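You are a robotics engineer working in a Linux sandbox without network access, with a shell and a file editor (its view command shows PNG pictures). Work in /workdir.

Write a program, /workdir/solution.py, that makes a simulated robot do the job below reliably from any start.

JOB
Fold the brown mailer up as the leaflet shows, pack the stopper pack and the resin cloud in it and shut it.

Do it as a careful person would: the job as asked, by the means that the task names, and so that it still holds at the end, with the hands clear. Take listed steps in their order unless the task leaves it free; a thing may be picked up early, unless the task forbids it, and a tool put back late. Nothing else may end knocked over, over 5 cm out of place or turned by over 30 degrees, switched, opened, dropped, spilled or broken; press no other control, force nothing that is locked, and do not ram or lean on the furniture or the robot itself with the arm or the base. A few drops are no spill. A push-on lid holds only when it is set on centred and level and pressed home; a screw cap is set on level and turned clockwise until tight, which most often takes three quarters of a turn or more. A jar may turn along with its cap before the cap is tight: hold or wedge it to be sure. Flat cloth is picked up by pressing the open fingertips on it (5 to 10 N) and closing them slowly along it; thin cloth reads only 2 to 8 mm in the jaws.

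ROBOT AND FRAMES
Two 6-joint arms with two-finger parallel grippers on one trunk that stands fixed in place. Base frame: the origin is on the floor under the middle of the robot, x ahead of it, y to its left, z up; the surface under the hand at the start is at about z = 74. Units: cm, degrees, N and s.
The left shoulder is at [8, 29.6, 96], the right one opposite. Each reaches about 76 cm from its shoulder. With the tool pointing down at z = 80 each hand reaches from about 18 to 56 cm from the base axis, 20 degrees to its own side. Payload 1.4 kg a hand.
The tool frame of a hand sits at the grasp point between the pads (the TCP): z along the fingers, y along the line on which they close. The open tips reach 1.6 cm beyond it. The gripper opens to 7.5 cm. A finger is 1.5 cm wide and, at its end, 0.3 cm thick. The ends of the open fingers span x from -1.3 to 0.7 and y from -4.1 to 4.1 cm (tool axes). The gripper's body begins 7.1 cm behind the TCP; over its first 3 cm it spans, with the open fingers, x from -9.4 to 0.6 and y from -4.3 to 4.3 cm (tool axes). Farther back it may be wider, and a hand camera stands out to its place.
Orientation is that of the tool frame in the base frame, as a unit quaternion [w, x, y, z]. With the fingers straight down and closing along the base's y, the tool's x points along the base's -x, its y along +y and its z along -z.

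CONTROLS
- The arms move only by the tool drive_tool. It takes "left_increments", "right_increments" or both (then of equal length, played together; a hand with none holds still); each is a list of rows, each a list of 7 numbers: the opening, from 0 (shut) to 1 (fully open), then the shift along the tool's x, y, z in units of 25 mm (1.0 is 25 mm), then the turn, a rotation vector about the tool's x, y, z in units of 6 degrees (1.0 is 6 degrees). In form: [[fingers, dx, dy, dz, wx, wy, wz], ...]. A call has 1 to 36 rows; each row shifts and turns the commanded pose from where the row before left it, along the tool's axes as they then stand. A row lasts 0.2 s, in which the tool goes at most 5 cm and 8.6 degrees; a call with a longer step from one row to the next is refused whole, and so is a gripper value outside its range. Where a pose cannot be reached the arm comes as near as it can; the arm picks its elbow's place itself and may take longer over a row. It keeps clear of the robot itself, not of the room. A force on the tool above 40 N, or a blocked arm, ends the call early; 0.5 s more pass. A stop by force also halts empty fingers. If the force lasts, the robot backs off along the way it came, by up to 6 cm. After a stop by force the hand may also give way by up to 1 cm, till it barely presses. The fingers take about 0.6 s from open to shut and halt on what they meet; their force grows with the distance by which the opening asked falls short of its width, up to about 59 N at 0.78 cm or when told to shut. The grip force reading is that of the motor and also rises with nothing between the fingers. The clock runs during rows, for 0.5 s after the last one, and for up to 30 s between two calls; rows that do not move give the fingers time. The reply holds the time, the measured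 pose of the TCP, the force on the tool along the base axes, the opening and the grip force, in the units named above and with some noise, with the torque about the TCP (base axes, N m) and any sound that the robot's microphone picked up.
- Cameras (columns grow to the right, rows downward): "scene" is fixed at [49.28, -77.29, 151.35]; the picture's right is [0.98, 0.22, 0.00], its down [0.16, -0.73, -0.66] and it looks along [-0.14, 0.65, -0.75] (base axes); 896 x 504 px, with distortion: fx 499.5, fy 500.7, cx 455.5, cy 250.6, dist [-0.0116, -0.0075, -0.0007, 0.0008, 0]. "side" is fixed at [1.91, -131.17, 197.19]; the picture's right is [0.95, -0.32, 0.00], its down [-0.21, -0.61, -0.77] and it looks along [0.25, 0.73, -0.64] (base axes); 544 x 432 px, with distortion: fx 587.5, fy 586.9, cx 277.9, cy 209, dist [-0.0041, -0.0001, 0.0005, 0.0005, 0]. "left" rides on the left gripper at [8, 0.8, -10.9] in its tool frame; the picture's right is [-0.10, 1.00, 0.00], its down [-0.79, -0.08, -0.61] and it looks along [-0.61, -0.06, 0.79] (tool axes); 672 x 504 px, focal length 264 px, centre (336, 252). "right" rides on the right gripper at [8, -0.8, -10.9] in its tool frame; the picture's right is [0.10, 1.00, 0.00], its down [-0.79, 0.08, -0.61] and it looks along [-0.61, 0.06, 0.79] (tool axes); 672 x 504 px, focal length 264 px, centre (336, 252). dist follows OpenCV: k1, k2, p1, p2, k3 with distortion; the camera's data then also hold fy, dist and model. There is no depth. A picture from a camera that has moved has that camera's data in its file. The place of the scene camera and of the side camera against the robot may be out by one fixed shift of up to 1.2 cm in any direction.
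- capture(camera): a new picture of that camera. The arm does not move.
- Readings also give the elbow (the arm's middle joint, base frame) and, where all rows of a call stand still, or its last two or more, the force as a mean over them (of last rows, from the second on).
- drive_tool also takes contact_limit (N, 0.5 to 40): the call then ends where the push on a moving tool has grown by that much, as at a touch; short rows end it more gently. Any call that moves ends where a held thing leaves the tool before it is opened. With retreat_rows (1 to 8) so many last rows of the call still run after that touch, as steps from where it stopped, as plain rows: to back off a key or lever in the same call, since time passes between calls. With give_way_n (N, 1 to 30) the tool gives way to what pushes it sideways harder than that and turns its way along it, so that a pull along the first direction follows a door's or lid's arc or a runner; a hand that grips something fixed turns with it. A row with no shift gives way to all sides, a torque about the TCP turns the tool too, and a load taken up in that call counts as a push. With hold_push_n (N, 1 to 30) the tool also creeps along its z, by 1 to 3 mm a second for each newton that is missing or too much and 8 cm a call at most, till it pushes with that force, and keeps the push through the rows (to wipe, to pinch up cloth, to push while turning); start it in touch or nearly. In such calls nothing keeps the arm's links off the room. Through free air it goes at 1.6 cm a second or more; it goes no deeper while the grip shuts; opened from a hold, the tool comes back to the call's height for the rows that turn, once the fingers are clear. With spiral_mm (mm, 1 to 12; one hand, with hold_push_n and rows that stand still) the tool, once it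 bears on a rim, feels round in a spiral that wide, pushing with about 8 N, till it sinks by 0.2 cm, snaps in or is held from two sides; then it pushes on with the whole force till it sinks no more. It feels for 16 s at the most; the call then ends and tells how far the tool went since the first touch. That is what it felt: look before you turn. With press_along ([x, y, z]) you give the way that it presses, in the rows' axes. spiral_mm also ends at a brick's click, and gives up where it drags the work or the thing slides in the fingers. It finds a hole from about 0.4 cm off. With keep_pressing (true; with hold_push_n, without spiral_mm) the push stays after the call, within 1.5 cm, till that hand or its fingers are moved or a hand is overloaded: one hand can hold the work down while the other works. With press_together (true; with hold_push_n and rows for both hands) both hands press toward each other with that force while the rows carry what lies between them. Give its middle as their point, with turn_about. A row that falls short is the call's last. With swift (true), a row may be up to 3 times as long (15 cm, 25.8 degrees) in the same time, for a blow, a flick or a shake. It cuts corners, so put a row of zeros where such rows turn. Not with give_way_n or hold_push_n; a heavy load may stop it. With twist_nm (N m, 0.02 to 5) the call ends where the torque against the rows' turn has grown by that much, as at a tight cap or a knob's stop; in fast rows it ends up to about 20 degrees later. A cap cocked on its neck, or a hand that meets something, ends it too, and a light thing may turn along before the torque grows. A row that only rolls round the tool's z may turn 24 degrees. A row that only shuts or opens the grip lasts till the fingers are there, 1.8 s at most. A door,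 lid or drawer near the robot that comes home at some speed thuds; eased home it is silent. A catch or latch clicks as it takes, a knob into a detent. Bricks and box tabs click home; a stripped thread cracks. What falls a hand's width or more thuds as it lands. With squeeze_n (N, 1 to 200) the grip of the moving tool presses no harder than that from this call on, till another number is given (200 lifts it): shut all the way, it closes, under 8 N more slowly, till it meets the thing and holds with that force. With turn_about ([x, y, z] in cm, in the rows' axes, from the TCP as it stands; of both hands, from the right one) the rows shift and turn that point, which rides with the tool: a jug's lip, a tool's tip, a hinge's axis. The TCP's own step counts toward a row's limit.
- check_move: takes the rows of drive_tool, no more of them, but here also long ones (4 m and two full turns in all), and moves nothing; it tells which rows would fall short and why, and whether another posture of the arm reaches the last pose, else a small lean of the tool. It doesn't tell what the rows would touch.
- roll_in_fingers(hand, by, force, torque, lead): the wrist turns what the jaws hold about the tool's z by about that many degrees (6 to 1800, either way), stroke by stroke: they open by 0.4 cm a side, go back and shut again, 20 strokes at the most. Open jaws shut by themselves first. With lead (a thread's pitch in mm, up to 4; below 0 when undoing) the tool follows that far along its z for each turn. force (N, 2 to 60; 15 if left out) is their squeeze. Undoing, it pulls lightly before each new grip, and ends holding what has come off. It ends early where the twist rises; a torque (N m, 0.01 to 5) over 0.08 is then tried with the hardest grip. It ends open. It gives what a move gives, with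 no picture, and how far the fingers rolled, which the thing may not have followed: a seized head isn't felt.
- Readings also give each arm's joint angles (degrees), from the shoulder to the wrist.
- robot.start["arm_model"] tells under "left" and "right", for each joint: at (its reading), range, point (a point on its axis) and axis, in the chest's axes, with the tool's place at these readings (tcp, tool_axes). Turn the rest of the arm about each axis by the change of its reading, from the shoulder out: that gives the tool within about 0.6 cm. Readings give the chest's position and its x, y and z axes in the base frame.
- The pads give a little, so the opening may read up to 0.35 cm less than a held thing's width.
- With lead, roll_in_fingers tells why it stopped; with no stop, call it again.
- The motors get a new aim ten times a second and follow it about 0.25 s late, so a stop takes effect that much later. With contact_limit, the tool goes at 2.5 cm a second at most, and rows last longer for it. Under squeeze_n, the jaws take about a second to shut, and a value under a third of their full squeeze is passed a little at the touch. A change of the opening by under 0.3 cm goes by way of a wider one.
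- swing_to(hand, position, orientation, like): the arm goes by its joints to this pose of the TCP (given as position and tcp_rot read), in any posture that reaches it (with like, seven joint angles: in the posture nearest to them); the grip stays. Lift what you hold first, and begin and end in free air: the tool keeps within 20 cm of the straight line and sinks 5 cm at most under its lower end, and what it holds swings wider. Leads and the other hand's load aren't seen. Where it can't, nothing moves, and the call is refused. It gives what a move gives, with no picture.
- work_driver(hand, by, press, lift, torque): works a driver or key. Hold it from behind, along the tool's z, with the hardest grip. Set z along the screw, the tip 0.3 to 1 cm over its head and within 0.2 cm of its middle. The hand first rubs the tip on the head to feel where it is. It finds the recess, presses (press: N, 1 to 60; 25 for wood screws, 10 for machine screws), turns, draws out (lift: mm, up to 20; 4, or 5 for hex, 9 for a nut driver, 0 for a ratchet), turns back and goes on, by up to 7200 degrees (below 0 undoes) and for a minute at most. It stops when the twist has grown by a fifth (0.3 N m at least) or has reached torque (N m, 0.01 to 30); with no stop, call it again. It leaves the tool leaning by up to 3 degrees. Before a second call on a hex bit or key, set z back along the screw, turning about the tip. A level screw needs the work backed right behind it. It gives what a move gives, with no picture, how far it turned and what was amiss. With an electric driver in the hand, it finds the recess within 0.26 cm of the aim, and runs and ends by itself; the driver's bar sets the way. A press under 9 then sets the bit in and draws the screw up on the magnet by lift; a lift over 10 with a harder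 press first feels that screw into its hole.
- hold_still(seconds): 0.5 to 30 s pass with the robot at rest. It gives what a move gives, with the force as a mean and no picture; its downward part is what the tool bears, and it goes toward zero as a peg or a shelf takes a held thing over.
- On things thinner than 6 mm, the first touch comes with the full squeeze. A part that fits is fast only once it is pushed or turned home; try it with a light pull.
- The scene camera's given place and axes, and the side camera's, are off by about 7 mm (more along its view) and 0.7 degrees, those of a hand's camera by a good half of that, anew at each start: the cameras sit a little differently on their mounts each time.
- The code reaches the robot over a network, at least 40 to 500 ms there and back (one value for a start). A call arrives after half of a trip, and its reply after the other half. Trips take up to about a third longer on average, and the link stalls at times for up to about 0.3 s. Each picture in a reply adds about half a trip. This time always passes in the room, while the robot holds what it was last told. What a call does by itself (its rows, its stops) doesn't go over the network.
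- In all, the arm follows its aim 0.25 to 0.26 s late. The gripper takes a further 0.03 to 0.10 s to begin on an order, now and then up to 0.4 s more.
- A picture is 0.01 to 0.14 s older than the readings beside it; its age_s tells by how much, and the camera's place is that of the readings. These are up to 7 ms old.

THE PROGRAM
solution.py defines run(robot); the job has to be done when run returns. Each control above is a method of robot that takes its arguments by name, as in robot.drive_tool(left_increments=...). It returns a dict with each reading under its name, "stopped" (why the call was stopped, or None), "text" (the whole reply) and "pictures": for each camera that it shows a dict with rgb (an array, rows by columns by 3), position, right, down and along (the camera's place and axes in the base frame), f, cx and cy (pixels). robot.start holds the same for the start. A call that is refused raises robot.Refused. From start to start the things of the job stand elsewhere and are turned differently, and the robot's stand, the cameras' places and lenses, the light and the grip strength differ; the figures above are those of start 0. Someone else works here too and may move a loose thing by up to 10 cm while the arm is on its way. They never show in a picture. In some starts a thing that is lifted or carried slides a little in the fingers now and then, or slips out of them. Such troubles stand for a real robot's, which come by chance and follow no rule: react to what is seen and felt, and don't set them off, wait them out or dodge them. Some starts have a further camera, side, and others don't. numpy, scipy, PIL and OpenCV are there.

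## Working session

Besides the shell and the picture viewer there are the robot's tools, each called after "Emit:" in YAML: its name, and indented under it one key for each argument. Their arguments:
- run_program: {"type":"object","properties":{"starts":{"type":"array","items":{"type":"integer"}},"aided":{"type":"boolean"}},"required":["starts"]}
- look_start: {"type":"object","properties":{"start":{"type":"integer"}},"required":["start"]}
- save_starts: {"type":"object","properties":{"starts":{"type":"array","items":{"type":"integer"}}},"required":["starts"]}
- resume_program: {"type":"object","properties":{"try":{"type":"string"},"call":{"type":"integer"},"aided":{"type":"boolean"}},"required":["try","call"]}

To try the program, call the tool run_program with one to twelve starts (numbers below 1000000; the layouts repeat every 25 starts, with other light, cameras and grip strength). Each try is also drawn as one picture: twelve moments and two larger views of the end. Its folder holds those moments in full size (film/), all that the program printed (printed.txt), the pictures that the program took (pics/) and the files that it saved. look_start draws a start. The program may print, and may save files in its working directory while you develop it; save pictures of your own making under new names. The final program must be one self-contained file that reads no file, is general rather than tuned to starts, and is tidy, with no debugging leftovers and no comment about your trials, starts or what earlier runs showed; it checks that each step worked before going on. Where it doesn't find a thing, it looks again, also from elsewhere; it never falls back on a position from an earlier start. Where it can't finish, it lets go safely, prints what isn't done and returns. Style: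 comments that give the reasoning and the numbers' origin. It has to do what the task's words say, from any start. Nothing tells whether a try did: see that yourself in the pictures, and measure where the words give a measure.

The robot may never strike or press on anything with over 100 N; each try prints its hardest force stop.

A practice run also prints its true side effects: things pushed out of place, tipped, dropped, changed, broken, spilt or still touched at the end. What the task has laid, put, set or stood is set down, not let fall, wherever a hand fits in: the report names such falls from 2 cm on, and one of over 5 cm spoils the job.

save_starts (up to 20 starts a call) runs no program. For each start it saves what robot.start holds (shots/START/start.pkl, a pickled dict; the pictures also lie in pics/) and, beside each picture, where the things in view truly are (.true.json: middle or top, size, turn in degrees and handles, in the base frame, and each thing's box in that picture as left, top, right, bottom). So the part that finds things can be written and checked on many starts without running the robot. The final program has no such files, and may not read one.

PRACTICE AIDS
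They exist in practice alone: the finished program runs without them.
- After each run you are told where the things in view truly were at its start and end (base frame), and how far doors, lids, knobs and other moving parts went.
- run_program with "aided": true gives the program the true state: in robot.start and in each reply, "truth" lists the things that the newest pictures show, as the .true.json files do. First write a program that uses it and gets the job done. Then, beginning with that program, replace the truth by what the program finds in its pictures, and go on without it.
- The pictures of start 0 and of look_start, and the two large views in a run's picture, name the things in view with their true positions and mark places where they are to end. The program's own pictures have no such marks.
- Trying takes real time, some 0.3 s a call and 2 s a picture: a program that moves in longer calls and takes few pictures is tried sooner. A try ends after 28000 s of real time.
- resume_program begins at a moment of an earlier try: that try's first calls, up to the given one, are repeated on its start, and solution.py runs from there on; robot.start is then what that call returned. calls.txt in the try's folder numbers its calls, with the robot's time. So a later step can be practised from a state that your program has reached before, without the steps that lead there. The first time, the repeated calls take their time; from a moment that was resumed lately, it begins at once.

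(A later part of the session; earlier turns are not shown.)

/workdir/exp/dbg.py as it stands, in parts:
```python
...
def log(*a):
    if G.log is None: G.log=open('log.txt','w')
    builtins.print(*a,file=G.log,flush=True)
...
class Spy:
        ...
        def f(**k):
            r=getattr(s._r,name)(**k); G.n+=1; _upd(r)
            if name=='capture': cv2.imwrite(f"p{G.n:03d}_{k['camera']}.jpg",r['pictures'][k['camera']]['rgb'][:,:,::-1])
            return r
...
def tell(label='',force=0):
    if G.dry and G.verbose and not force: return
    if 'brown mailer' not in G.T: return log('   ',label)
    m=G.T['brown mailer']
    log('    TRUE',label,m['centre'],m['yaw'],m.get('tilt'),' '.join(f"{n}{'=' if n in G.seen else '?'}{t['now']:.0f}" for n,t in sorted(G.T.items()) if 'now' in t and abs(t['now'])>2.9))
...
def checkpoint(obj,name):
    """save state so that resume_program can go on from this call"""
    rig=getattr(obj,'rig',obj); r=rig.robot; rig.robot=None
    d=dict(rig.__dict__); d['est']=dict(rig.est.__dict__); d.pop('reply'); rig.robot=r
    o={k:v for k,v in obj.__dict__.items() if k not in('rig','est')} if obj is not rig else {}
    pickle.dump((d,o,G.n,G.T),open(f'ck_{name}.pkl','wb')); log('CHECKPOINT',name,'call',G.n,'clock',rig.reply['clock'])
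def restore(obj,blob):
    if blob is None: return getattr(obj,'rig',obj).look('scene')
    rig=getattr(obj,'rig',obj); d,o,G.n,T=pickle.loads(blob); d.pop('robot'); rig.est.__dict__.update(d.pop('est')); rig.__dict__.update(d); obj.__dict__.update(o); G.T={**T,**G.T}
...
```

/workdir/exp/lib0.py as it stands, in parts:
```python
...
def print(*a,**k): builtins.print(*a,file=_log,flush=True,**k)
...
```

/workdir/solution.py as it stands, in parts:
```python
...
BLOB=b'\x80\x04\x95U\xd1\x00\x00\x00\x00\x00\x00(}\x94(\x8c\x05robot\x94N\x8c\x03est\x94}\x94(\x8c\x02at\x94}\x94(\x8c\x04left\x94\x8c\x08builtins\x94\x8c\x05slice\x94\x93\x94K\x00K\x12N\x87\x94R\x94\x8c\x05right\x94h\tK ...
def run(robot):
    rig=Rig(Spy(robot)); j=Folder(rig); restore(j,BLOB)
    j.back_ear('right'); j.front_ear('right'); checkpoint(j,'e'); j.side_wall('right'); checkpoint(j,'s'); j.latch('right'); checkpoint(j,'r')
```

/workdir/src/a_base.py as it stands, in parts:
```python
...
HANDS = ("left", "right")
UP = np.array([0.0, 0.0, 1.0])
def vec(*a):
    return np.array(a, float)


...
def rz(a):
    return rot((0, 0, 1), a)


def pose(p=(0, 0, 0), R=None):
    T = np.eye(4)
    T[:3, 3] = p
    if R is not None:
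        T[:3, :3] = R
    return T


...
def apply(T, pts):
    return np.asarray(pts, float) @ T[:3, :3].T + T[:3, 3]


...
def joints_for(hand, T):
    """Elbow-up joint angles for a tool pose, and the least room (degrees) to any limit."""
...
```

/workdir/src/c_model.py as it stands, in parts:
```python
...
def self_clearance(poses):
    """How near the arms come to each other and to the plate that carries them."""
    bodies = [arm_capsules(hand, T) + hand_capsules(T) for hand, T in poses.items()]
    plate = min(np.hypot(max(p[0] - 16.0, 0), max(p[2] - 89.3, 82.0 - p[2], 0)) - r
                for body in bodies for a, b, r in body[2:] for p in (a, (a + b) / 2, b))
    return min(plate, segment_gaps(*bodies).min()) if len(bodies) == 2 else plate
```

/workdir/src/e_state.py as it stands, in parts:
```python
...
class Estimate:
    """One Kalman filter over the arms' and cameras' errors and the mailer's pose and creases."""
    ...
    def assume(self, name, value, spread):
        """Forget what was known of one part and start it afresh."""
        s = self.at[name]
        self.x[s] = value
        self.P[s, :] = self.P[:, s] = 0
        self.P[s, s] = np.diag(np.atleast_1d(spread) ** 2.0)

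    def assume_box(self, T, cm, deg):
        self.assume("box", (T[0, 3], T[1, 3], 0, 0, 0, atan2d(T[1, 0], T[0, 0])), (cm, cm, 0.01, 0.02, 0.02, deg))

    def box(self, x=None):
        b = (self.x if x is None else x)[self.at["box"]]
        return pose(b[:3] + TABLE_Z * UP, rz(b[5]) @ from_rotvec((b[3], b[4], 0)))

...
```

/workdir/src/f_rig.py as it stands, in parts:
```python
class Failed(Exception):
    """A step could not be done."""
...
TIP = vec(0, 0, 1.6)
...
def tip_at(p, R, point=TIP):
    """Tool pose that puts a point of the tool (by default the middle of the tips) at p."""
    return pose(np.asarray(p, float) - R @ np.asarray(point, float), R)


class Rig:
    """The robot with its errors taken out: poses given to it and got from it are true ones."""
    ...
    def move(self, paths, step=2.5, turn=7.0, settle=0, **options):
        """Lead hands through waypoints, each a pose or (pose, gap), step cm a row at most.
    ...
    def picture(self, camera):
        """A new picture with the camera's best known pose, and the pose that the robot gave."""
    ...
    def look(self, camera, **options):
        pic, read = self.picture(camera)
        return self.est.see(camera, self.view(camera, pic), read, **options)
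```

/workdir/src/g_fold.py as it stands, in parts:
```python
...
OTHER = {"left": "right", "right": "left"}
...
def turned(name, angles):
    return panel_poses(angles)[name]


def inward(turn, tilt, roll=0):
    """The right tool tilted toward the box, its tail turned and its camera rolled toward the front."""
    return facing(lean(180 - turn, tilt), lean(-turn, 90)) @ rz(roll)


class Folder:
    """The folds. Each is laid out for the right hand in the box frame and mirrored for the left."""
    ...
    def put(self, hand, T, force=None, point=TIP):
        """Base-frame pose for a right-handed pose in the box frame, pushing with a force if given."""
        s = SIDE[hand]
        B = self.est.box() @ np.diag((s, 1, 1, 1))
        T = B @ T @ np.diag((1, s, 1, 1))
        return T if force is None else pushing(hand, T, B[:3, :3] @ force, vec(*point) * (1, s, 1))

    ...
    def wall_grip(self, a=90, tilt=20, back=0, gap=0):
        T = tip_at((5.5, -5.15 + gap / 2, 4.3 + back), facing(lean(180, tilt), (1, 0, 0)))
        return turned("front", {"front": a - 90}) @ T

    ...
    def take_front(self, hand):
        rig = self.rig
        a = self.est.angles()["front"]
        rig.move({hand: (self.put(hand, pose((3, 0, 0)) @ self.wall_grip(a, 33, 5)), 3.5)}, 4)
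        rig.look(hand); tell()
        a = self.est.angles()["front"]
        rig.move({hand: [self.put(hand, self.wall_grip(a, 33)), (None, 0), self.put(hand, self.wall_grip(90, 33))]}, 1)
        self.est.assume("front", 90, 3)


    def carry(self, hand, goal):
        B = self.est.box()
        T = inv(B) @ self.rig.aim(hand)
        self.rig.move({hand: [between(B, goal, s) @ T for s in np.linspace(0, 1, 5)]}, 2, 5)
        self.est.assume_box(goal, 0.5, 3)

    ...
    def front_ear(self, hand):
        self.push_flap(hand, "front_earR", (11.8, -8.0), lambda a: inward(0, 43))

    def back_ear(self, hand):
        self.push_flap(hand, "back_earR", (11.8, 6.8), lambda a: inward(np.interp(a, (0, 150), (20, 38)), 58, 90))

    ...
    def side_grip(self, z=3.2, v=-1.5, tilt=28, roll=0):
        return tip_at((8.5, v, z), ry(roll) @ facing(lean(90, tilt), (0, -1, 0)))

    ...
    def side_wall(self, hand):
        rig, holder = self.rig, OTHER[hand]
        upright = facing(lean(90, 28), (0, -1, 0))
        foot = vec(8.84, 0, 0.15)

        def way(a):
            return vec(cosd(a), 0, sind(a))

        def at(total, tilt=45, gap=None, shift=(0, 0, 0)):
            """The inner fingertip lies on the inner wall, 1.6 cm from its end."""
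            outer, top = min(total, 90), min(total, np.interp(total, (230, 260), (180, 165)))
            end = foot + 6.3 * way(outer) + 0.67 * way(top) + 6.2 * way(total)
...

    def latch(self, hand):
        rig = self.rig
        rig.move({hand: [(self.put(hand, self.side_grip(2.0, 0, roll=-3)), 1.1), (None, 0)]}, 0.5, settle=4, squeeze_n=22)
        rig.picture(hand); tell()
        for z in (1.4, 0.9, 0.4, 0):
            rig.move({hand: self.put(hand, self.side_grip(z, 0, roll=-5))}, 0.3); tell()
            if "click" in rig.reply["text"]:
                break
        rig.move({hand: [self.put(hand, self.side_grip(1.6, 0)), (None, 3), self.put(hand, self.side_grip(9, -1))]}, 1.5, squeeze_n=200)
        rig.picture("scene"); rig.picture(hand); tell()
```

Emit:
resume_program:
  try: "035_start15"
  call: 150
  aided: true

```text
start 15: the program ran to its end; ended at 345 s after 54 calls; force stops 0; side effects: mailer front is still touched; picture: runs/042_start15/film.png
truly, at the start (base frame, cm): brown mailer middle [39.1, 11.0, 74.2], turned -71.0 degrees; stopper pack middle [43.8, -23.3, 75.0], turned 85.0 degrees; brown mailer inside top [39.4, 11.1, 74.3], turned -71.0 degrees; resin cloud middle [51.0, 46.2, 74.9], turned 49.0 degrees; brown mailer right front ear middle [34.9, -1.8, 74.2], turned to -0.0 degrees (shut 90.0, open 0.0); brown mailer right wall top middle [44.1, -3.6, 74.2], turned to -0.0 degrees (shut 90.0, open 0.0); brown mailer right inner wall middle [45.2, -6.9, 74.2], turned to -0.0 degrees (shut 90.0, open 0.0); brown mailer right outer wall middle [43.0, -0.4, 74.2], turned to 0.0 degrees (shut 90.0, open 0.0); brown mailer left front ear middle [27.8, 18.5, 74.2], turned to -0.0 degrees (shut 90.0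, open 0.0); brown mailer front wall middle [31.2, 8.3, 74.2], turned to -0.0 degrees (shut 90.0, open 0.0); brown mailer left outer wall middle [35.1, 22.3, 74.2], turned to 0.0 degrees (shut 90.0, open 0.0); brown mailer left wall top middle [34.0, 25.6, 74.2], turned to -0.0 degrees (shut 90.0, open 0.0); brown mailer left inner wall middle [32.9, 28.8, 74.2], turned to -0.0 degrees (shut 90.0, open 0.0); brown mailer right back ear middle [50.3, 3.5, 74.2], turned to -0.0 degrees (shut 90.0, open 0.0); brown mailer left back ear middle [43.3, 23.8, 74.2], turned to -0.0 degrees (shut 90.0, open 0.0); brown mailer back wall middle [46.9, 13.7, 74.2], turned to -0.0 degrees (shut 90.0, open 0.0)
truly, at the end (base frame, cm): brown mailer middle [43.6, 5.4, 74.2], turned -106.0 degrees; stopper pack middle [43.8, -23.3, 75.0], turned 85.0 degrees; brown mailer inside top [44.0, 5.3, 74.4], turned -106.0 degrees; resin cloud middle [51.0, 46.2, 74.9], turned 49.0 degrees; brown mailer right inner wall middle [40.9, -4.1, 81.0], turned to 70.8 degrees (shut 90.0, open 0.0); brown mailer left front ear middle [41.6, 17.2, 77.2], turned to -1.0 degrees (shut 90.0, open 0.0); brown mailer right wall top middle [40.2, -6.8, 79.6], turned to 36.0 degrees (shut 90.0, open 0.0); brown mailer front wall middle [38.7, 6.8, 77.3], turned to 89.8 degrees (shut 90.0, open 0.0); brown mailer right front ear middle [38.5, -2.1, 77.3], turned to 87.8 degrees (shut 90.0, open 0.0); brown mailer right outer wall middle [40.7, -5.0, 76.7], turned to 51.7 degrees (shut 90.0, open 0.0); brown mailer right back ear middle [45.3, -4.0, 77.9], turned to 86.7 degrees (shut 90.0, open 0.0); brown mailer left outer wall middle [46.9, 16.9, 74.2], turned to 0.7 degrees (shut 90.0, open 0.0);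 brown mailer right lid wing middle [50.0, -6.8, 84.7], turned to 0.0 degrees (shut 90.0, open 0.0); brown mailer left wall top middle [47.8, 20.3, 74.2], turned to 1.3 degrees (shut 90.0, open 0.0); brown mailer left back ear middle [52.5, 14.1, 76.9], turned to 1.8 degrees (shut 90.0, open 0.0); brown mailer back wall middle [49.7, 3.7, 77.1], turned to 67.9 degrees (shut 90.0, open 0.0)
truly, parts that move: brown mailer right front ear turns from 90 (shut) to 0 (open) degrees: -0 at the start, -1.1 to 150.8 on the way, 87.8 at the end; brown mailer right wall top turns from 90 (shut) to 0 (open) degrees: -0 at the start, -0 to 70 on the way, 36 at the end; brown mailer right inner wall turns from 90 (shut) to 0 (open) degrees: -0 at the start, -0 to 121.2 on the way, 70.8 at the end; brown mailer right outer wall turns from 90 (shut) to 0 (open) degrees: 0 at the start, 0 to 90.4 on the way, 51.7 at the end; brown mailer left front ear turns from 90 (shut) to 0 (open) degrees: -0 at the start, -1.1 to -0 on the way, -1 at the end; brown mailer front wall turns from 90 (shut) to 0 (open) degrees: -0 at the start, -0 to 91.3 on the way, 89.8 at the end; brown mailer left outer wall turns from 90 (shut) to 0 (open) degrees: 0 at the start, 0 to 3 on the way, 0.7 at the end; brown mailer left wall top turns from 90 (shut) to 0 (open) degrees: -0 at the start, -0 to 2.9 on the way, 1.3 at the end
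```

```bash
cd /workdir && ./lg
```

```text
151 r [10.95 7.4 1.38] e [-0.18 -0.11 0.02] F [2 -3 4] g 0.0
152 r [11.75 4.6 1.84] e [0.09 0.24 -0.15] F [0 3 -7] g 0.0 | [43.2, 5.7, 74.3] -106.0 1 back=85 backER=17 front=91
155 r [9.45 2.42 1.97] e [0.35 0.19 -0.44] F [1 2 -3] g 0.0 | [43.2, 5.8, 74.2] -106.0 0 back=85 backER=80 front=91
158 r [5.88 3.66 2.14] e [0.12 0.08 -0.01] F [2 -2 5] g 0.0 | [43.4, 6.0, 74.2] -105.0 0 back=69 backER=155 front=91
162 r [14.2 1.05 4.9 ] e [0.02 0.24 -0.06] F [-2 1 -5] g 0.0 | [43.4, 5.9, 74.2] -105.0 0 back=70 backER=90 front=91
165 r [11.2 -7.25 2.87] e [0.07 -0.03 -0.13] F [2 -2 2] g 0.0
166 r [11.64 -4.44 3.01] e [-0.02 -0.42 0.01] F [2 -5 3] g 0.0 | [44.0, 5.7, 74.2] -105.0 0 back=70 backER=90 front=90 frontER=19
169 r [9.45 -2.12 2.84] e [0.34 -0.27 -0.16] F [4 -3 1] g 0.0 | [44.0, 5.7, 74.2] -105.0 0 back=70 backER=90 front=90 frontER=79
172 r [5.99 -3.1 2.98] e [0.22 0.11 -0.03] F [4 -1 2] g 0.0 | [44.0, 5.7, 74.2] -105.0 0 back=70 backER=90 front=90 frontER=151
176 r [13.69 -2.19 6.67] e [-0.16 0.22 0.01] F [-3 2 -2] g 0.0 | [44.0, 5.7, 74.2] -105.0 0 back=70 backER=90 front=90 frontER=88
CHECKPOINT e call 178 clock 311.7
179 r [25.42 -0.15 2.37] e [0.09 -0.15 -0.1 ] F [0 -1 4] g 0.0
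180 l [-6.4 -4.8 4.83] e [-0.15 0.13 0.19] F [1 0 5] g 0.25
181 r [20.53 -0.02 0.88] e [0. -0.02 -0.1 ] F [4 -2 3] g 0.0 | [43.9, 5.8, 75.3] -106.0 6 back=70 backER=90 front=90 frontER=88 outerL=3
183 r [20.47 0.05 2.34] e [-0. 0.06 -0.2 ] F [0 1 -6] g 0.0
183 l [-5.72 -4.84 4.27] e [-0.02 0.09 -0.02] F [-2 -3 -1] g 0.25
184 r [16.54 -0.05 8.72] e [0.19 -0.05 -0.28] F [1 0 -4] g 0.0 | [43.8, 5.7, 74.2] -105.0 0 back=70 backER=90 front=90 frontER=88 innerR=8 outerR=37 topR=9
186 r [10.94 -0.04 9.7 ] e [0.08 -0.04 -0.15] F [4 -3 2] g 7.48 | [43.8, 5.7, 74.2] -105.0 0 back=70 backER=90 front=90 frontER=89 innerR=6 outerR=85 topR=7
188 r [6.32 0.05 7.16] e [0.1 0.05 -0.18] F [6 -2 3] g 7.48 | [43.8, 5.7, 74.2] -105.0 0 back=70 backER=91 front=90 frontER=90 innerR=20 outerR=90 topR=43
190 r [5.11 0.35 5.24] e [-0.23 0.35 0.24] F [7 -5 5] g 5.98 | [43.9, 5.8, 74.2] -105.0 0 back=70 backER=96 front=90 frontER=90 innerR=29 outerR=90 topR=70
192 r [5.49 0.41 3.62] e [-0.34 0.41 0.39] F [5 -3 3] g 4.18 | [43.9, 5.8, 74.2] -105.0 0 back=69 backER=95 front=90 frontER=90 innerR=64 outerR=90 topR=68
194 r [6.56 0.47 2.69] e [-0.29 0.47 0.5 ] F [-1 1 5] g 2.25 | [43.9, 5.8, 74.2] -105.0 0 back=69 backER=90 front=90 frontER=89 innerR=98 outerR=89 topR=63
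CHECKPOINT s call 195 clock 334.6
196 r [8.26 0.43 2.51] e [-0.24 0.42 0.51] F [2 -1 8] g 0.88 | [43.9, 5.8, 74.2] -105.0 0 back=68 backER=90 front=90 frontER=90 innerR=121 outerR=90 topR=59
198 r [8.29 0.4 2.37] e [-0.21 0.4 0.97] F [9 -4 16] g 0.97 | [43.9, 5.8, 74.2] -105.0 0 back=68 backER=90 front=90 frontER=90 innerR=121 outerR=90 topR=58
!! close 199 1.2
199 r [8.37 0.45 2.24] e [-0.12 0.45 1.34] F [8 -5 24] g 0.99 | [43.9, 5.8, 74.2] -105.0 0 back=68 backER=90 front=90 frontER=90 innerR=121 outerR=90 topR=58
!! close 200 0.8
200 r [8.55 0.48 1.96] e [0.05 0.48 1.56] F [7 -6 28] g 1.01 | [43.9, 5.8, 74.2] -105.0 0 back=68 backER=90 front=90 frontER=90 innerR=121 outerR=90 topR=58
!! close 201 0.5
201 r [8.65 0.47 1.69] e [0.15 0.46 1.69] F [5 -6 29] g 1.01 | [43.9, 5.8, 74.2] -105.0 0 back=68 backER=90 front=90 frontER=90 innerR=121 outerR=90 topR=58
202 r [8.52 -0.87 8.71] e [0.02 0.13 -0.29] F [-2 1 -2] g 2.98 | [43.6, 5.4, 74.2] -106.0 0 back=68 backER=87 front=90 frontER=88 innerR=71 outerR=52 topR=36
CHECKPOINT r call 204 clock 344.1
```

```bash
cd /workdir && python3 - <<'E'
s=open('src/g_fold.py').read()
i=s.index("    def latch(self")
s=s[:i]+'''    def latch(self, hand):
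        rig, holder = self.rig, OTHER[hand]

        def hook(a, back=0):
            p = apply(turned("wingR", {"back": a}), (10.5, 15.0, -0.45))
            return self.put(holder, tip_at(p, inward(25, 58, 90), TIP + back * UP))

        def pinch(z, roll):
            return self.put(hand, self.side_grip(z, -1.0, roll=roll))

        rig.move({hand: [(pinch(2.4, 0), 1.3)]}, 0.5); tell()
        rig.move({holder: [(None, 3), self.put(holder, self.wall_grip(90, 33, 6)), (hook(60, 6), 0), hook(60)]}, 2.5); tell()
        rig.move({holder: [hook(a) for a in (70, 80, 90)]}, 0.7); rig.picture("scene"); tell()
        rig.move({hand: [pinch(2.0, -3), (None, 0)]}, 0.5, settle=4, squeeze_n=22)
        rig.picture(hand); tell()
        for z in (1.4, 0.9, 0.4):
            rig.move({hand: pinch(z, -5)}, 0.3); tell()
            if "click" in rig.reply["text"]:
                break
        rig.move({holder: [hook(75), hook(70, 6)]})
        rig.move({hand: [pinch(1.6, 0), (None, 3), pinch(9, 0)]}, 1.5, squeeze_n=200)
        rig.picture("scene"); rig.picture(hand); tell()
'''
s=s.replace("foot = vec(8.84, 0, 0.15)","foot = vec(8.84, -1, 0.15)")
open('src/g_fold.py','w').write(s)
E
cat > exp/e1.py <<'E'
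def run(robot):
    rig=Rig(Spy(robot)); j=Folder(rig); restore(j,BLOB)
    j.side_wall('right'); checkpoint(j,'s'); j.latch('right'); checkpoint(j,'r')
E
./mk exp/e1.py runs/042_start15/ck_e.pkl; ./dry
```

```text
!! close 190 0.1
dry ok 36 s 197 calls
```

Emit:
resume_program:
  try: "042_start15"
  call: 178
  aided: true

```text
start 15: the program ran to its end; ended at 337 s after 19 calls; force stops 0; side effects: mailer right side is still touched; mailer right inner is still touched; picture: runs/043_start15/film.png
truly, at the start (base frame, cm): brown mailer middle [39.1, 11.0, 74.2], turned -71.0 degrees; stopper pack middle [43.8, -23.3, 75.0], turned 85.0 degrees; brown mailer inside top [39.4, 11.1, 74.3], turned -71.0 degrees; resin cloud middle [51.0, 46.2, 74.9], turned 49.0 degrees; brown mailer right front ear middle [34.9, -1.8, 74.2], turned to -0.0 degrees (shut 90.0, open 0.0); brown mailer right wall top middle [44.1, -3.6, 74.2], turned to -0.0 degrees (shut 90.0, open 0.0); brown mailer right inner wall middle [45.2, -6.9, 74.2], turned to -0.0 degrees (shut 90.0, open 0.0); brown mailer right outer wall middle [43.0, -0.4, 74.2], turned to 0.0 degrees (shut 90.0, open 0.0); brown mailer left front ear middle [27.8, 18.5, 74.2], turned to -0.0 degrees (shut 90.0, open 0.0); brown mailer front wall middle [31.2, 8.3, 74.2], turned to -0.0 degrees (shut 90.0, open 0.0); brown mailer left outer wall middle [35.1, 22.3, 74.2], turned to 0.0 degrees (shut 90.0, open 0.0); brown mailer left wall top middle [34.0, 25.6, 74.2], turned to -0.0 degrees (shut 90.0, open 0.0); brown mailer left inner wall middle [32.9, 28.8, 74.2], turned to -0.0 degrees (shut 90.0, open 0.0); brown mailer right back ear middle [50.3, 3.5, 74.2], turned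 to -0.0 degrees (shut 90.0, open 0.0); brown mailer left back ear middle [43.3, 23.8, 74.2], turned to -0.0 degrees (shut 90.0, open 0.0); brown mailer back wall middle [46.9, 13.7, 74.2], turned to -0.0 degrees (shut 90.0, open 0.0)
truly, at the end (base frame, cm): brown mailer middle [43.8, 5.8, 74.1], turned -105.0 degrees; stopper pack middle [43.8, -23.3, 75.0], turned 85.0 degrees; brown mailer inside top [44.2, 5.7, 74.3], turned -105.0 degrees; resin cloud middle [51.0, 46.2, 74.9], turned 49.0 degrees; brown mailer right inner wall middle [41.8, -1.8, 77.7], turned to 112.7 degrees (shut 90.0, open 0.0); brown mailer right outer wall middle [41.5, -2.7, 77.3], turned to 89.8 degrees (shut 90.0, open 0.0); brown mailer right front ear middle [38.8, -1.7, 77.2], turned to 89.5 degrees (shut 90.0, open 0.0); brown mailer right wall top middle [41.6, -2.5, 80.6], turned to 60.1 degrees (shut 90.0, open 0.0); brown mailer right back ear middle [45.6, -3.5, 77.8], turned to 89.6 degrees (shut 90.0, open 0.0); brown mailer left front ear middle [41.6, 17.5, 77.2], turned to -1.0 degrees (shut 90.0, open 0.0); brown mailer front wall middle [38.8, 7.1, 77.3], turned to 89.9 degrees (shut 90.0, open 0.0); brown mailer back wall middle [49.9, 4.1, 77.1], turned to 68.6 degrees (shut 90.0, open 0.0); brown mailer right lid wing middle [50.2, -6.3, 84.6], turned to 0.0 degrees (shut 90.0, open 0.0); brown mailer left outer wall middle [47.0, 17.4, 74.2], turned to 0.7 degrees (shut 90.0, open 0.0); brown mailer lid middle [52.8, 3.3, 84.6], turned to -0.6 degrees (shut 90.0, open 0.0); brown mailer left back ear middle [52.6, 14.5, 77.0], turned to 1.7 degrees (shut 90.0, open 0.0)
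truly, parts that move: brown mailer right front ear turns from 90 (shut) to 0 (open) degrees: -0 at the start, -1.1 to 150.8 on the way, 89.5 at the end; brown mailer right wall top turns from 90 (shut) to 0 (open) degrees: -0 at the start, -0 to 68.5 on the way, 60.1 at the end; brown mailer right inner wall turns from 90 (shut) to 0 (open) degrees: -0 at the start, -0 to 112.7 on the way, 112.7 at the end; brown mailer right outer wall turns from 90 (shut) to 0 (open) degrees: 0 at the start, 0 to 90.4 on the way, 89.8 at the end; brown mailer left front ear turns from 90 (shut) to 0 (open) degrees: -0 at the start, -1.1 to -0 on the way, -1 at the end; brown mailer front wall turns from 90 (shut) to 0 (open) degrees: -0 at the start, -0 to 91.3 on the way, 89.9 at the end; brown mailer left outer wall turns from 90 (shut) to 0 (open) degrees: 0 at the start, 0 to 3 on the way, 0.7 at the end; brown mailer left wall top turns from 90 (shut) to 0 (open) degrees: -0 at the start, -0 to 3.1 on the way, 1.2 at the end
```

```bash
cd /workdir && ./lg | tail -22
```

```text
179 r [25.41 -1.05 2.32] e [0.09 -0.05 -0.16] F [0 0 5] g 0.0
180 l [-6.41 -4.79 4.82] e [-0.15 0.14 0.18] F [1 -1 7] g 0.25
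181 r [20.47 -0.99 1.02] e [-0.05 0.01 0.04] F [4 -1 -1] g 0.0 | [43.9, 5.7, 75.4] -106.0 6 back=70 backER=90 front=90 frontER=88 outerL=3 topL?3
183 r [20.44 -0.95 2.4 ] e [-0.04 0.05 -0.15] F [-1 1 -5] g 0.0
183 l [-5.74 -4.86 4.28] e [-0.03 0.07 -0.01] F [-2 1 1] g 0.25
184 r [16.55 -1.03 8.77] e [0.2 -0.03 -0.24] F [0 2 -4] g 0.0 | [43.8, 5.7, 74.2] -106.0 0 back=70 backER=90 front=90 frontER=88 innerR=8 outerR=37 topL?3 topR=9
186 r [10.79 -1.03 9.85] e [-0.08 -0.03 0. ] F [2 -2 3] g 7.48 | [43.8, 5.7, 74.2] -106.0 0 back=70 backER=90 front=90 frontER=89 innerR=6 outerR=86 topR=7
188 r [6.25 -0.99 7.35] e [0.02 0.01 0.01] F [4 -2 3] g 7.48 | [43.8, 5.7, 74.2] -106.0 0 back=70 backER=91 front=90 frontER=90 innerR=19 outerR=90 topR=43
190 r [5.1 -0.68 5.25] e [-0.23 0.32 0.26] F [6 -3 3] g 6.01 | [43.8, 5.8, 74.2] -105.0 0 back=70 backER=96 front=90 frontER=90 innerR=30 outerR=90 topR=68
192 r [5.51 -0.65 3.59] e [-0.32 0.35 0.35] F [6 -1 3] g 4.09 | [43.8, 5.8, 74.2] -105.0 0 back=69 backER=95 front=90 frontER=90 innerR=66 outerR=90 topR=68
194 r [6.54 -0.55 2.74] e [-0.31 0.45 0.54] F [1 0 8] g 2.23 | [43.8, 5.8, 74.2] -105.0 0 back=69 backER=90 front=90 frontER=89 innerR=98 outerR=89 topR=63
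CHECKPOINT s call 195 clock 334.0
196 r [8.1 -0.44 2.7 ] e [-0.4 0.56 0.3 ] F [-5 2 4] g 1.34 | [43.8, 5.8, 74.2] -105.0 0 back=69 backER=90 front=90 frontER=90 innerR=111 outerR=90 topR=62
!! close 197 0.1
197 l [-5.68 -5.26 9.66] e [4.82 -15.85 1.28] F [0 0 -2] g 2.96
197 >> left hand out of reach, approached as far as the arm can: row 4 (row 4: the arm would meet the other arm; short by 0.4 cm and 0.0 degrees)
```

```bash
cd /workdir && sed -i 's/rig.move({holder: \[(None, 3), self.put(holder, self.wall_grip(90, 33, 6)), (hook/rig.move({holder: [(None, 3), self.put(holder, pose((7, 0, 4)) @ self.wall_grip(90, 43)), (hook/' src/g_fold.py
cat > exp/e1.py <<'E'
def run(robot):
    rig=Rig(Spy(robot)); j=Folder(rig); restore(j,BLOB)
    j.latch('right'); checkpoint(j,'r')
    for n in ('outerR','topR','innerR','front_earR','back_earR'): j.est.assume(n,90,1)
    j.est.assume('back',75,5); j.est.assume('front',84,3); j.est.assume_box(j.est.box(),.5,3)
    j.take_front('right'); j.carry('right',pose((43,-2,74),rz(-75))); rig.look('left'); rig.look('right'); tell(); checkpoint(j,'c')
    j.back_ear('left'); j.front_ear('left'); checkpoint(j,'e')
    j.side_wall('left'); checkpoint(j,'s'); j.latch('left'); checkpoint(j,'l')
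E
./mk exp/e1.py runs/043_start15/ck_s.pkl; ./dry
```

```text
dry ok 87 s 238 calls
```

Emit:
resume_program:
  try: "043_start15"
  call: 195
  aided: true

```text
start 15: the program ran to its end; ended at 446 s after 77 calls; force stops 0; side effects: mailer right side is still touched; mailer right roll is still touched; mailer right inner is still touched; picture: runs/044_start15/film.png
truly, at the start (base frame, cm): brown mailer middle [39.1, 11.0, 74.2], turned -71.0 degrees; stopper pack middle [43.8, -23.3, 75.0], turned 85.0 degrees; brown mailer inside top [39.4, 11.1, 74.3], turned -71.0 degrees; resin cloud middle [51.0, 46.2, 74.9], turned 49.0 degrees; brown mailer right front ear middle [34.9, -1.8, 74.2], turned to -0.0 degrees (shut 90.0, open 0.0); brown mailer right wall top middle [44.1, -3.6, 74.2], turned to -0.0 degrees (shut 90.0, open 0.0); brown mailer right inner wall middle [45.2, -6.9, 74.2], turned to -0.0 degrees (shut 90.0, open 0.0); brown mailer right outer wall middle [43.0, -0.4, 74.2], turned to 0.0 degrees (shut 90.0, open 0.0); brown mailer left front ear middle [27.8, 18.5, 74.2], turned to -0.0 degrees (shut 90.0, open 0.0); brown mailer front wall middle [31.2, 8.3, 74.2], turned to -0.0 degrees (shut 90.0, open 0.0); brown mailer left outer wall middle [35.1, 22.3, 74.2], turned to 0.0 degrees (shut 90.0, open 0.0); brown mailer left wall top middle [34.0, 25.6, 74.2], turned to -0.0 degrees (shut 90.0, open 0.0); brown mailer left inner wall middle [32.9, 28.8, 74.2], turned to -0.0 degrees (shut 90.0, open 0.0); brown mailer right back ear middle [50.3, 3.5, 74.2], turned to -0.0 degrees (shut 90.0, open 0.0); brown mailer left back ear middle [43.3, 23.8, 74.2], turned to -0.0 degrees (shut 90.0, open 0.0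); brown mailer back wall middle [46.9, 13.7, 74.2], turned to -0.0 degrees (shut 90.0, open 0.0)
truly, at the end (base frame, cm): brown mailer middle [40.7, -18.6, 79.2], turned 10.0 degrees; stopper pack middle [43.8, -23.3, 75.0], turned 85.0 degrees; brown mailer inside top [40.6, -18.1, 79.1], turned 10.0 degrees; resin cloud middle [51.0, 46.2, 74.9], turned 49.0 degrees; brown mailer right wall top middle [52.5, -13.8, 85.3], turned to -50.8 degrees (shut 90.0, open 0.0); brown mailer right inner wall middle [49.8, -13.6, 85.7], turned to 160.5 degrees (shut 90.0, open 0.0); brown mailer right outer wall middle [50.7, -15.4, 82.9], turned to 49.7 degrees (shut 90.0, open 0.0); brown mailer right front ear middle [48.4, -18.2, 85.3], turned to 87.2 degrees (shut 90.0, open 0.0); brown mailer tuck flap middle [36.1, -0.9, 88.8], turned to 1.4 degrees (shut 90.0, open 0.0); brown mailer right back ear middle [48.4, -11.4, 81.1], turned to 75.4 degrees (shut 90.0, open 0.0); brown mailer lid middle [37.9, -5.8, 83.0], turned to 19.3 degrees (shut 90.0, open 0.0); brown mailer right lid wing middle [47.6, -4.2, 84.7], turned to 1.3 degrees (shut 90.0, open 0.0); brown mailer front wall middle [40.2, -21.6, 84.9], turned to 79.5 degrees (shut 90.0, open 0.0); brown mailer back wall middle [39.7, -11.6, 77.8], turned to 64.0 degrees (shut 90.0, open 0.0); brown mailer left lid wing middle [28.1, -7.5, 81.4], turned to 1.1 degrees (shut 90.0, open 0.0); leaflet middle [71.2, -22.0, 88.7], turned -86.0 degrees
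truly, parts that move: brown mailer right front ear turns from 90 (shut) to 0 (open) degrees: -0 at the start, -0 to 91.2 on the way, 87.2 at the end; brown mailer right wall top turns from 90 (shut) to 0 (open) degrees: -0 at the start, -56.9 to 68.5 on the way, -50.8 at the end; brown mailer right inner wall turns from 90 (shut) to 0 (open) degrees: -0 at the start, -0 to 163.9 on the way, 160.5 at the end; brown mailer right outer wall turns from 90 (shut) to 0 (open) degrees: 0 at the start, 0 to 90.4 on the way, 49.7 at the end; brown mailer left front ear turns from 90 (shut) to 0 (open) degrees: -0 at the start, -1 to 7.2 on the way, 2.5 at the end; brown mailer front wall turns from 90 (shut) to 0 (open) degrees: -0 at the start, -0 to 89.9 on the way, 79.5 at the end; brown mailer left outer wall turns from 90 (shut) to 0 (open) degrees: 0 at the start, 0 to 3 on the way, 0.6 at the end; brown mailer left wall top turns from 90 (shut) to 0 (open) degrees: -0 at the start, -0 to 3.1 on the way, 0.8 at the end
```

```bash
cd /workdir && ./lg | sed -E '12,$s/ [a-zA-Z]*R[=?][0-9-]*//g'
```

```text
196 r [8.05 -0.43 2.72] e [-0.45 0.57 0.32] F [-5 3 3] g 1.47 | [43.8, 5.8, 74.2] -105.0 0 back=69 backER=89 front=90 frontER=89 innerR=110 outerR=90 topR=61
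197 l [-10.71 10.54 8.32] e [-0.21 -0.05 -0.06] F [-2 -1 1] g 0.0 | [44.4, 5.1, 74.2] -110.0 0 back=68 backER=90 front=90 frontER=90 innerR=114 outerR=90 topR=58 wingL=-3
198 l [-10.55 5.61 9.72] e [-0.05 -0.14 -0.28] F [-2 7 -3] g 0.0 | [44.4, 5.1, 74.1] -110.0 0 back=68 backER=90 front=90 frontER=90 innerR=117 outerR=90 topR=56
200 r [8.1 -0.47 2.49] e [-0.4 0.53 0.49] F [0 1 8] g 0.86 | [44.1, 5.8, 74.1] -106.0 0 back=68 backER=90 front=90 frontER=90 innerR=122 outerR=90 topR=57
202 r [7.85 -0.42 2.37] e [-0.65 0.58 0.97] F [7 -1 15] g 0.9 | [44.2, 6.1, 74.1] -105.0 0 back=68 backER=90 front=90 frontER=90 innerR=122 outerR=90 topR=58
203 r [7.86 -0.41 2.24] e [-0.64 0.59 1.34] F [8 -4 23] g 0.92 | [44.2, 6.1, 74.1] -105.0 0 back=67 backER=90 front=90 frontER=90 innerR=121 outerR=90 topR=58
204 r [8.01 -0.36 2. ] e [-0.49 0.64 1.6 ] F [6 -4 27] g 0.92 | [44.2, 6.1, 74.1] -105.0 0 back=67 backER=90 front=90 frontER=90 innerR=121 outerR=90 topR=58
205 l [-15.19 7.04 12.47] e [-0.08 0.11 0.09] F [5 -7 1] g 0.0
206 r [8.37 -0.95 8.84] e [-0.13 0.05 -0.16] F [2 -1 -2] g 3.04 | [42.1, 4.5, 79.4] -102.0 22 back=67 backER=89 front=80 frontER=89 innerR=106 outerR=89 topR=49
CHECKPOINT r call 208 clock 352.9
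209 r [8.27 -5.62 9.38] e [-0.23 0.49 0.13] F [-3 0 -2] g 3.44
210 fit right 27 260 back=75 backEL=-1 front=84 frontEL=-2 | [30.3, 1.2, 77.8] -26.0 27 back=66 front=77 frontEL=7
211 r [5.38 -4.85 4.48] e [-0.12 0.31 0.18] F [3 -2 -2] g 0.82
212 r [15. 0. 4.42] e [-0.15 0.47 0.12] F [2 -2 1] g 0.8
213 fit left 0 59 back=75 backEL=-1 front=90 frontEL=-2
214 fit right 13 155 back=75 backEL=-1 front=90 frontEL=-2 | [31.5, -9.9, 74.8] 13.0 4 back=66 front=78
CHECKPOINT c call 214 clock 363.4
215 l [-11.28 7.47 1.3 ] e [-0.2 -0.18 0.11] F [-2 -3 5] g 0.0
216 l [-11.81 4.31 1.79] e [-0.15 -0.17 -0.25] F [1 2 -4] g 0.0 | [31.4, -9.9, 74.8] 13.0 4 back=66 front=78
219 l [-9.23 2.19 2.49] e [-0.13 -0.2 -0.11] F [0 1 4] g 0.0 | [31.4, -9.9, 74.8] 13.0 4 back=66 front=78
222 l [-5.75 3.52 2.27] e [0.02 -0.19 0.03] F [-1 -1 2] g 0.0 | [31.4, -9.9, 74.8] 13.0 4 back=66 front=78
226 l [-14.14 1.1 5.05] e [0.05 0.15 -0.05] F [1 1 -3] g 0.0 | [31.4, -9.9, 74.8] 13.0 4 back=66 front=79
229 l [-11.16 -7.44 2.94] e [-0.11 -0.11 -0.06] F [-3 -2 3] g 0.0
230 l [-11.78 -3.96 3. ] e [-0.13 0.06 0. ] F [-1 -3 1] g 0.0 | [31.4, -9.9, 74.7] 13.0 4 back=66 front=79
233 l [-9.12 -1.89 3. ] e [-0.02 -0.04 -0. ] F [-4 -3 3] g 0.0 | [31.5, -10.1, 74.6] 14.0 5 back=66 front=79
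236 l [-5.08 -2.27 3.83] e [0.69 0.94 0.83] F [-2 6 4] g 0.0 | [31.3, -10.5, 74.6] 14.0 5 back=66 front=79 lid=26
240 l [-13.94 -2.25 6.58] e [-0.09 0.17 -0.08] F [3 3 -3] g 0.0 | [31.3, -10.4, 74.6] 15.0 5 back=66 front=79 lid=12
CHECKPOINT e call 242 clock 403.5
243 l [-25.53 -1.06 2.36] e [-0.21 -0.06 -0.11] F [1 -2 4] g 0.0
244 r [6.2 -4.79 4.64] e [0.15 0.36 -0.04] F [-1 -4 -1] g 0.8
245 l [-20.61 -1.11 0.96] e [-0.09 -0.11 -0.02] F [-2 0 2] g 0.0 | [31.3, -10.1, 75.2] 14.0 2 back=65 front=79 lid=11
247 l [-20.53 -0.98 2.57] e [-0.05 0.02 0.03] F [-1 2 -5] g 0.0
247 r [5.41 -4.93 4.38] e [-0.09 0.23 0.08] F [1 -5 -1] g 0.8
248 l [-16.54 -0.94 8.93] e [-0.19 0.06 -0.07] F [0 1 -4] g 0.0 | [31.1, -9.9, 74.8] 15.0 4 back=65 front=79 lid=11
250 l [-11.05 -1.2 9.67] e [-0.18 -0.2 -0.17] F [-3 -2 1] g 7.5 | [31.1, -9.9, 74.8] 15.0 4 back=65 front=79 lid=11
252 l [-6.42 -1.08 7.16] e [-0.2 -0.08 -0.18] F [-4 -2 1] g 7.5 | [31.3, -10.2, 74.7] 15.0 4 back=65 front=79 lid=12
254 l [-5.57 -0.94 5.05] e [-0.24 0.06 0.05] F [-6 -1 2] g 5.96 | [31.3, -10.4, 74.6] 14.0 5 back=65 front=79 lid=22
256 l [-6.83 -1.19 3.07] e [-1. -0.19 -0.16] F [-7 -2 3] g 4.26 | [31.3, -10.5, 74.6] 14.0 5 back=65 front=79 lid=24
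258 l [-7.01 -1. 2.22] e [-0.16 0. 0.03] F [1 1 2] g 2.25 | [31.3, -10.5, 74.6] 14.0 5 back=65 front=79 lid=22
CHECKPOINT s call 259 clock 425.9
260 l [-8.64 -1.04 2.19] e [-0.14 -0.04 -0.21] F [5 2 -1] g 1.34 | [31.3, -10.4, 74.6] 15.0 5 back=65 front=79 lid=20
261 r [10.94 10.01 7.91] e [0.44 -0.59 -0.47] F [4 -10 3] g 0.25
261 >> the left wrist leant on something, up to 8 N | [42.0, -13.4, 77.2] 6.0 36 back=75 front=80 lid=23 tuck=4
262 r [10.76 6.14 9.36] e [0.26 0.39 -0.64] F [2 7 -4] g 0.23
262 >> the left wrist leant on something, up to 6 N | [38.7, -13.9, 77.7] 5.0 35 back=84 front=80 lid=12
264 l [-8.18 -0.63 2.29] e [0.32 0.37 0.29] F [-2 2 5] g 0.0
264 >> the left wrist leant on something, up to 6 N | [38.7, -14.2, 77.6] 4.0 37 back=81 front=80 lid=19 tuck=3
266 l [-7.98 -0.42 1.85] e [0.52 0.58 0.45] F [-7 0 6] g 0.0
266 >> the left wrist leant on something, up to 8 N | [38.7, -14.5, 77.5] 4.0 38 back=75 front=80 lid=27 tuck=9
267 l [-7.97 -0.45 1.34] e [0.53 0.55 0.44] F [-2 2 5] g 0.0
267 >> the left wrist leant on something, up to 7 N | [38.7, -14.5, 77.5] 4.0 38 back=66 front=80 lid=37 tuck=9
268 l [-7.97 -0.51 0.86] e [0.53 0.49 0.46] F [-2 2 6] g 0.0
268 >> the left forearm leant on something, up to 6 N | [38.7, -14.5, 77.5] 4.0 38 back=60 backEL=3 front=80 lid=45 tuck=9
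269 r [15.35 7.2 11.53] e [0.23 0.27 -0.85] F [-1 0 -3] g 0.21
269 >> the left forearm leant on something, up to 7 N
270 l [-8.63 -0.92 8.76] e [-0.13 0.08 -0.24] F [0 0 -3] g 3.0 | [40.7, -18.6, 79.2] 10.0 36 back=64 backEL?3 front=80 lid=19
CHECKPOINT l call 272 clock 445.1
```

```bash
cd /workdir && python3 - <<'E'
s=open('src/g_fold.py').read()
s=s.replace('''        def hook(a, back=0):
            p = apply(turned("wingR", {"back": a}), (10.5, 15.0, -0.45))
            return self.put(holder, tip_at(p, inward(25, 58, 90), TIP + back * UP))''','''        def hook(a, out=0):
            p = apply(turned("wingR", {"back": a}), (10.8 + out, 15.0, -0.45))
            return self.put(holder, tip_at(p, inward(15, 58, 90)))''')
s=s.replace("(hook(60, 6), 0), hook(60)]","(hook(58, 5), 0), hook(58)]").replace("hook(70, 6)","hook(70, 5)")
s=s.replace('''                break
        rig.move({holder: [hook(75)''','''                break
        else:
            raise Failed("no click")
        rig.move({holder: [hook(75)''')
open('src/g_fold.py','w').write(s)
E
./mk exp/e1.py runs/043_start15/ck_s.pkl; ./dry
```

```text
!! unreachable 197 left -23.9 [  3.  86. -76.  86. -58.   8.]
!! unreachable 198 left -6.3 [ -1.  86. -76.  79. -59.  -1.]Traceback (most recent call last):
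  File "/workdir/./dry", line 27, in <module>
    f=Fake(); run(f); print('dry ok',round(f.t),'s',G.n,'calls')
              ~~~^^^
  File "solution.py", line 1141, in run
    j.latch('right'); checkpoint(j,'r')
    ~~~~~~~^^^^^^^^^
  File "solution.py", line 1059, in latch
    raise Failed("no click")
Failed: no click
```

```bash
cd /workdir && sed -i "s/r={'stopped':None,'text':'clock','clock':s.t}/r={'stopped':None,'text':'clock click','clock':s.t}/" dry && cat >> dev.py <<'E'
class G: pt={}
def tell(*a): pass
class Stub:
    "records waypoints only"
    def __init__(s,B,ang,T0={}):
        s.est=Estimate(); s.est.assume_box(B,.1,.1); s.robot=s; s.T=dict(T0); s.room=s.close=99; s.gap={h:0 for h in HANDS}
        for n,a in ang.items(): s.est.assume(n,a,1)
        s.reply={'text':'click','stopped':None,'clock':0,**{h+k:0.25 for h in HANDS for k in ('_grip_force','_finger_gap')}}
    def move(s,paths,*a,**k):
        paths={h:p if isinstance(p,list) else [p] for h,p in paths.items()}
        for i in range(max(map(len,paths.values()))):
            for h,p in paths.items():
                T=p[i] if i<len(p) else None; T=T[0] if isinstance(T,tuple) else T
                if T is not None: s.T[h]=T; s.room=min(s.room,joints_for(h,T)[1])
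            s.close=min(s.close,self_clearance(s.T))
        return True
    def aim(s,h): return s.T[h]
    where=aim
    def __getattr__(s,n): return lambda *a,**k:s.reply
def dmap(f,yaws,xs,ys,ang={}):
    print('      '+' | '.join(f'yaw {a}'.ljust(4*len(ys)) for a in yaws)); print('  y   '+' | '.join(''.join(f'{y:4d}' for y in ys) for a in yaws))
    def one(x,y,a):
        r=Stub(pose((x,y,74),rz(a)),ang); f(Folder(r)); return f'{r.room:4.0f}' if r.close>1.5 or r.room<0 else f' c{r.close:<2.0f}'
    for x in xs: print(f'x {x}  '+' | '.join(''.join(one(x,y,a) for y in ys) for a in yaws))
E
cat > t.py <<'E'
from dev import *
def work(j):
    j.rig.move({'left':j.put('left',j.wall_grip(90,40))}); j.back_ear('right'); j.front_ear('right'); j.side_wall('right')
A=dict(back=78,front=90); Y=((-105,-97,-90,-80),(38,41,44,47),(-4,0,4,8,12,16))
dmap(work,*Y,A); dmap(lambda j:j.latch('right'),*Y,A)
E
python3 t.py
```

```text
      yaw -105                 | yaw -97                  | yaw -90                  | yaw -80                 
  y     -4   0   4   8  12  16 |   -4   0   4   8  12  16 |   -4   0   4   8  12  16 |   -4   0   4   8  12  16
x 38   c-2 c-2 c-2 c-2 c-2  -1 |   19  16  15  15  15  10 |   27  26  25  25  26  21 |   18  29  29  28  29  31
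x 41   c1  c1  c1  c1  c1   -0 |   25  23  22  22  21  10 |   32  33  32  32  33  21 |   18  27  33  35  36  38
x 44    20  18  17  16   8   0 |   32  30  29  29  20  11 |   32  34  37  40  32  22 |   17  26  33  35  37  31
x 47    27  25  24  16   8   1 |   35  37  36  29  20  12 |   32  34  37  40  32  21 |   17  24  25  23  19  13
      yaw -105                 | yaw -97                  | yaw -90                  | yaw -80                 
  y     -4   0   4   8  12  16 |   -4   0   4   8  12  16 |   -4   0   4   8  12  16 |   -4   0   4   8  12  16
x 38    21  18  12   5  -8 -16 |   32  31  29  18   8  -2 |   34  32  31  29  17   7 |   34  31  30  31  30  20
x 41     3  -0  -6 -12 -20 -30 |   32  31  24  16   6  -7 |   34  32  31  29  18   9 |   38  35  33  31  30  23
x 44   -15 -18 -23 -30 -38 -46 |   17  13   7  -1 -11 -22 |   34  32  31  25  14   1 |   38  35  33  31  30  25
x 47   -34 -37 -41 -47 -55 -63 |   -1  -5 -11 -19 -28 -38 |   27  23  17   8  -2 -14 |   38  36  33  32  31  19
```

```bash
cd /workdir && sed -i 's/self.wall_grip(a, 33, 5)/self.wall_grip(a, 40, 5)/; s/self.wall_grip(a, 33)), (None, 0), self.put(hand, self.wall_grip(90, 33))/self.wall_grip(a, 40)), (None, 0), self.put(hand, self.wall_grip(90, 40))/' src/g_fold.py
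cat > exp/e1.py <<'E'
def run(robot):
    rig=Rig(Spy(robot)); j=Folder(rig); restore(j,BLOB); G.verbose=False
    rig.move({'right':pose((0,-5,5))@rig.aim('right')}); j.carry('left',pose((43,3,74),rz(-90)))
    j.side_wall('right'); checkpoint(j,'s'); G.verbose=True; j.latch('right'); checkpoint(j,'r')
    for n in ('outerR','topR','innerR','front_earR','back_earR'): j.est.assume(n,90,1)
    j.est.assume('back',78,5); j.est.assume('front',84,3); j.est.assume_box(j.est.box(),.5,3)
    j.take_front('right'); rig.look('left'); tell(); checkpoint(j,'c'); G.verbose=False
    j.back_ear('left'); j.front_ear('left'); checkpoint(j,'e')
    j.side_wall('left'); checkpoint(j,'s2'); G.verbose=True; j.latch('left'); checkpoint(j,'l')
E
./mk exp/e1.py runs/042_start15/ck_e.pkl; ./dry
cat > lg <<'E'
#!/usr/bin/env python3
# compact log of the last run; creases only where they changed
import sys,re,glob
f=(sys.argv[1] if len(sys.argv)>1 else sorted(glob.glob('/workdir/runs/*'))[-1])+'/log.txt'; old={}; out=''
for l in open(f):
    l=re.sub(r' +',' ',re.sub(r'\[ +','[',l.strip())).replace('_ear','E'); l=re.sub(r'(fit \w+ \d+ \d+) \[.*?\]',r'\1',l)
    if l.startswith('TRUE'):
        def keep(m):
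            k,v=m[1],int(m[3])
            if abs(v-old.get(k,0))<2: return ''
            old[k]=v; return m[0]
        out+=' |'+re.sub(r' (\w+)([=?])(-?\d+)',keep,l[4:])
    else: out+='\n'+l[:200]
print(out)
E
```

```text
dry ok 102 s 228 calls
```

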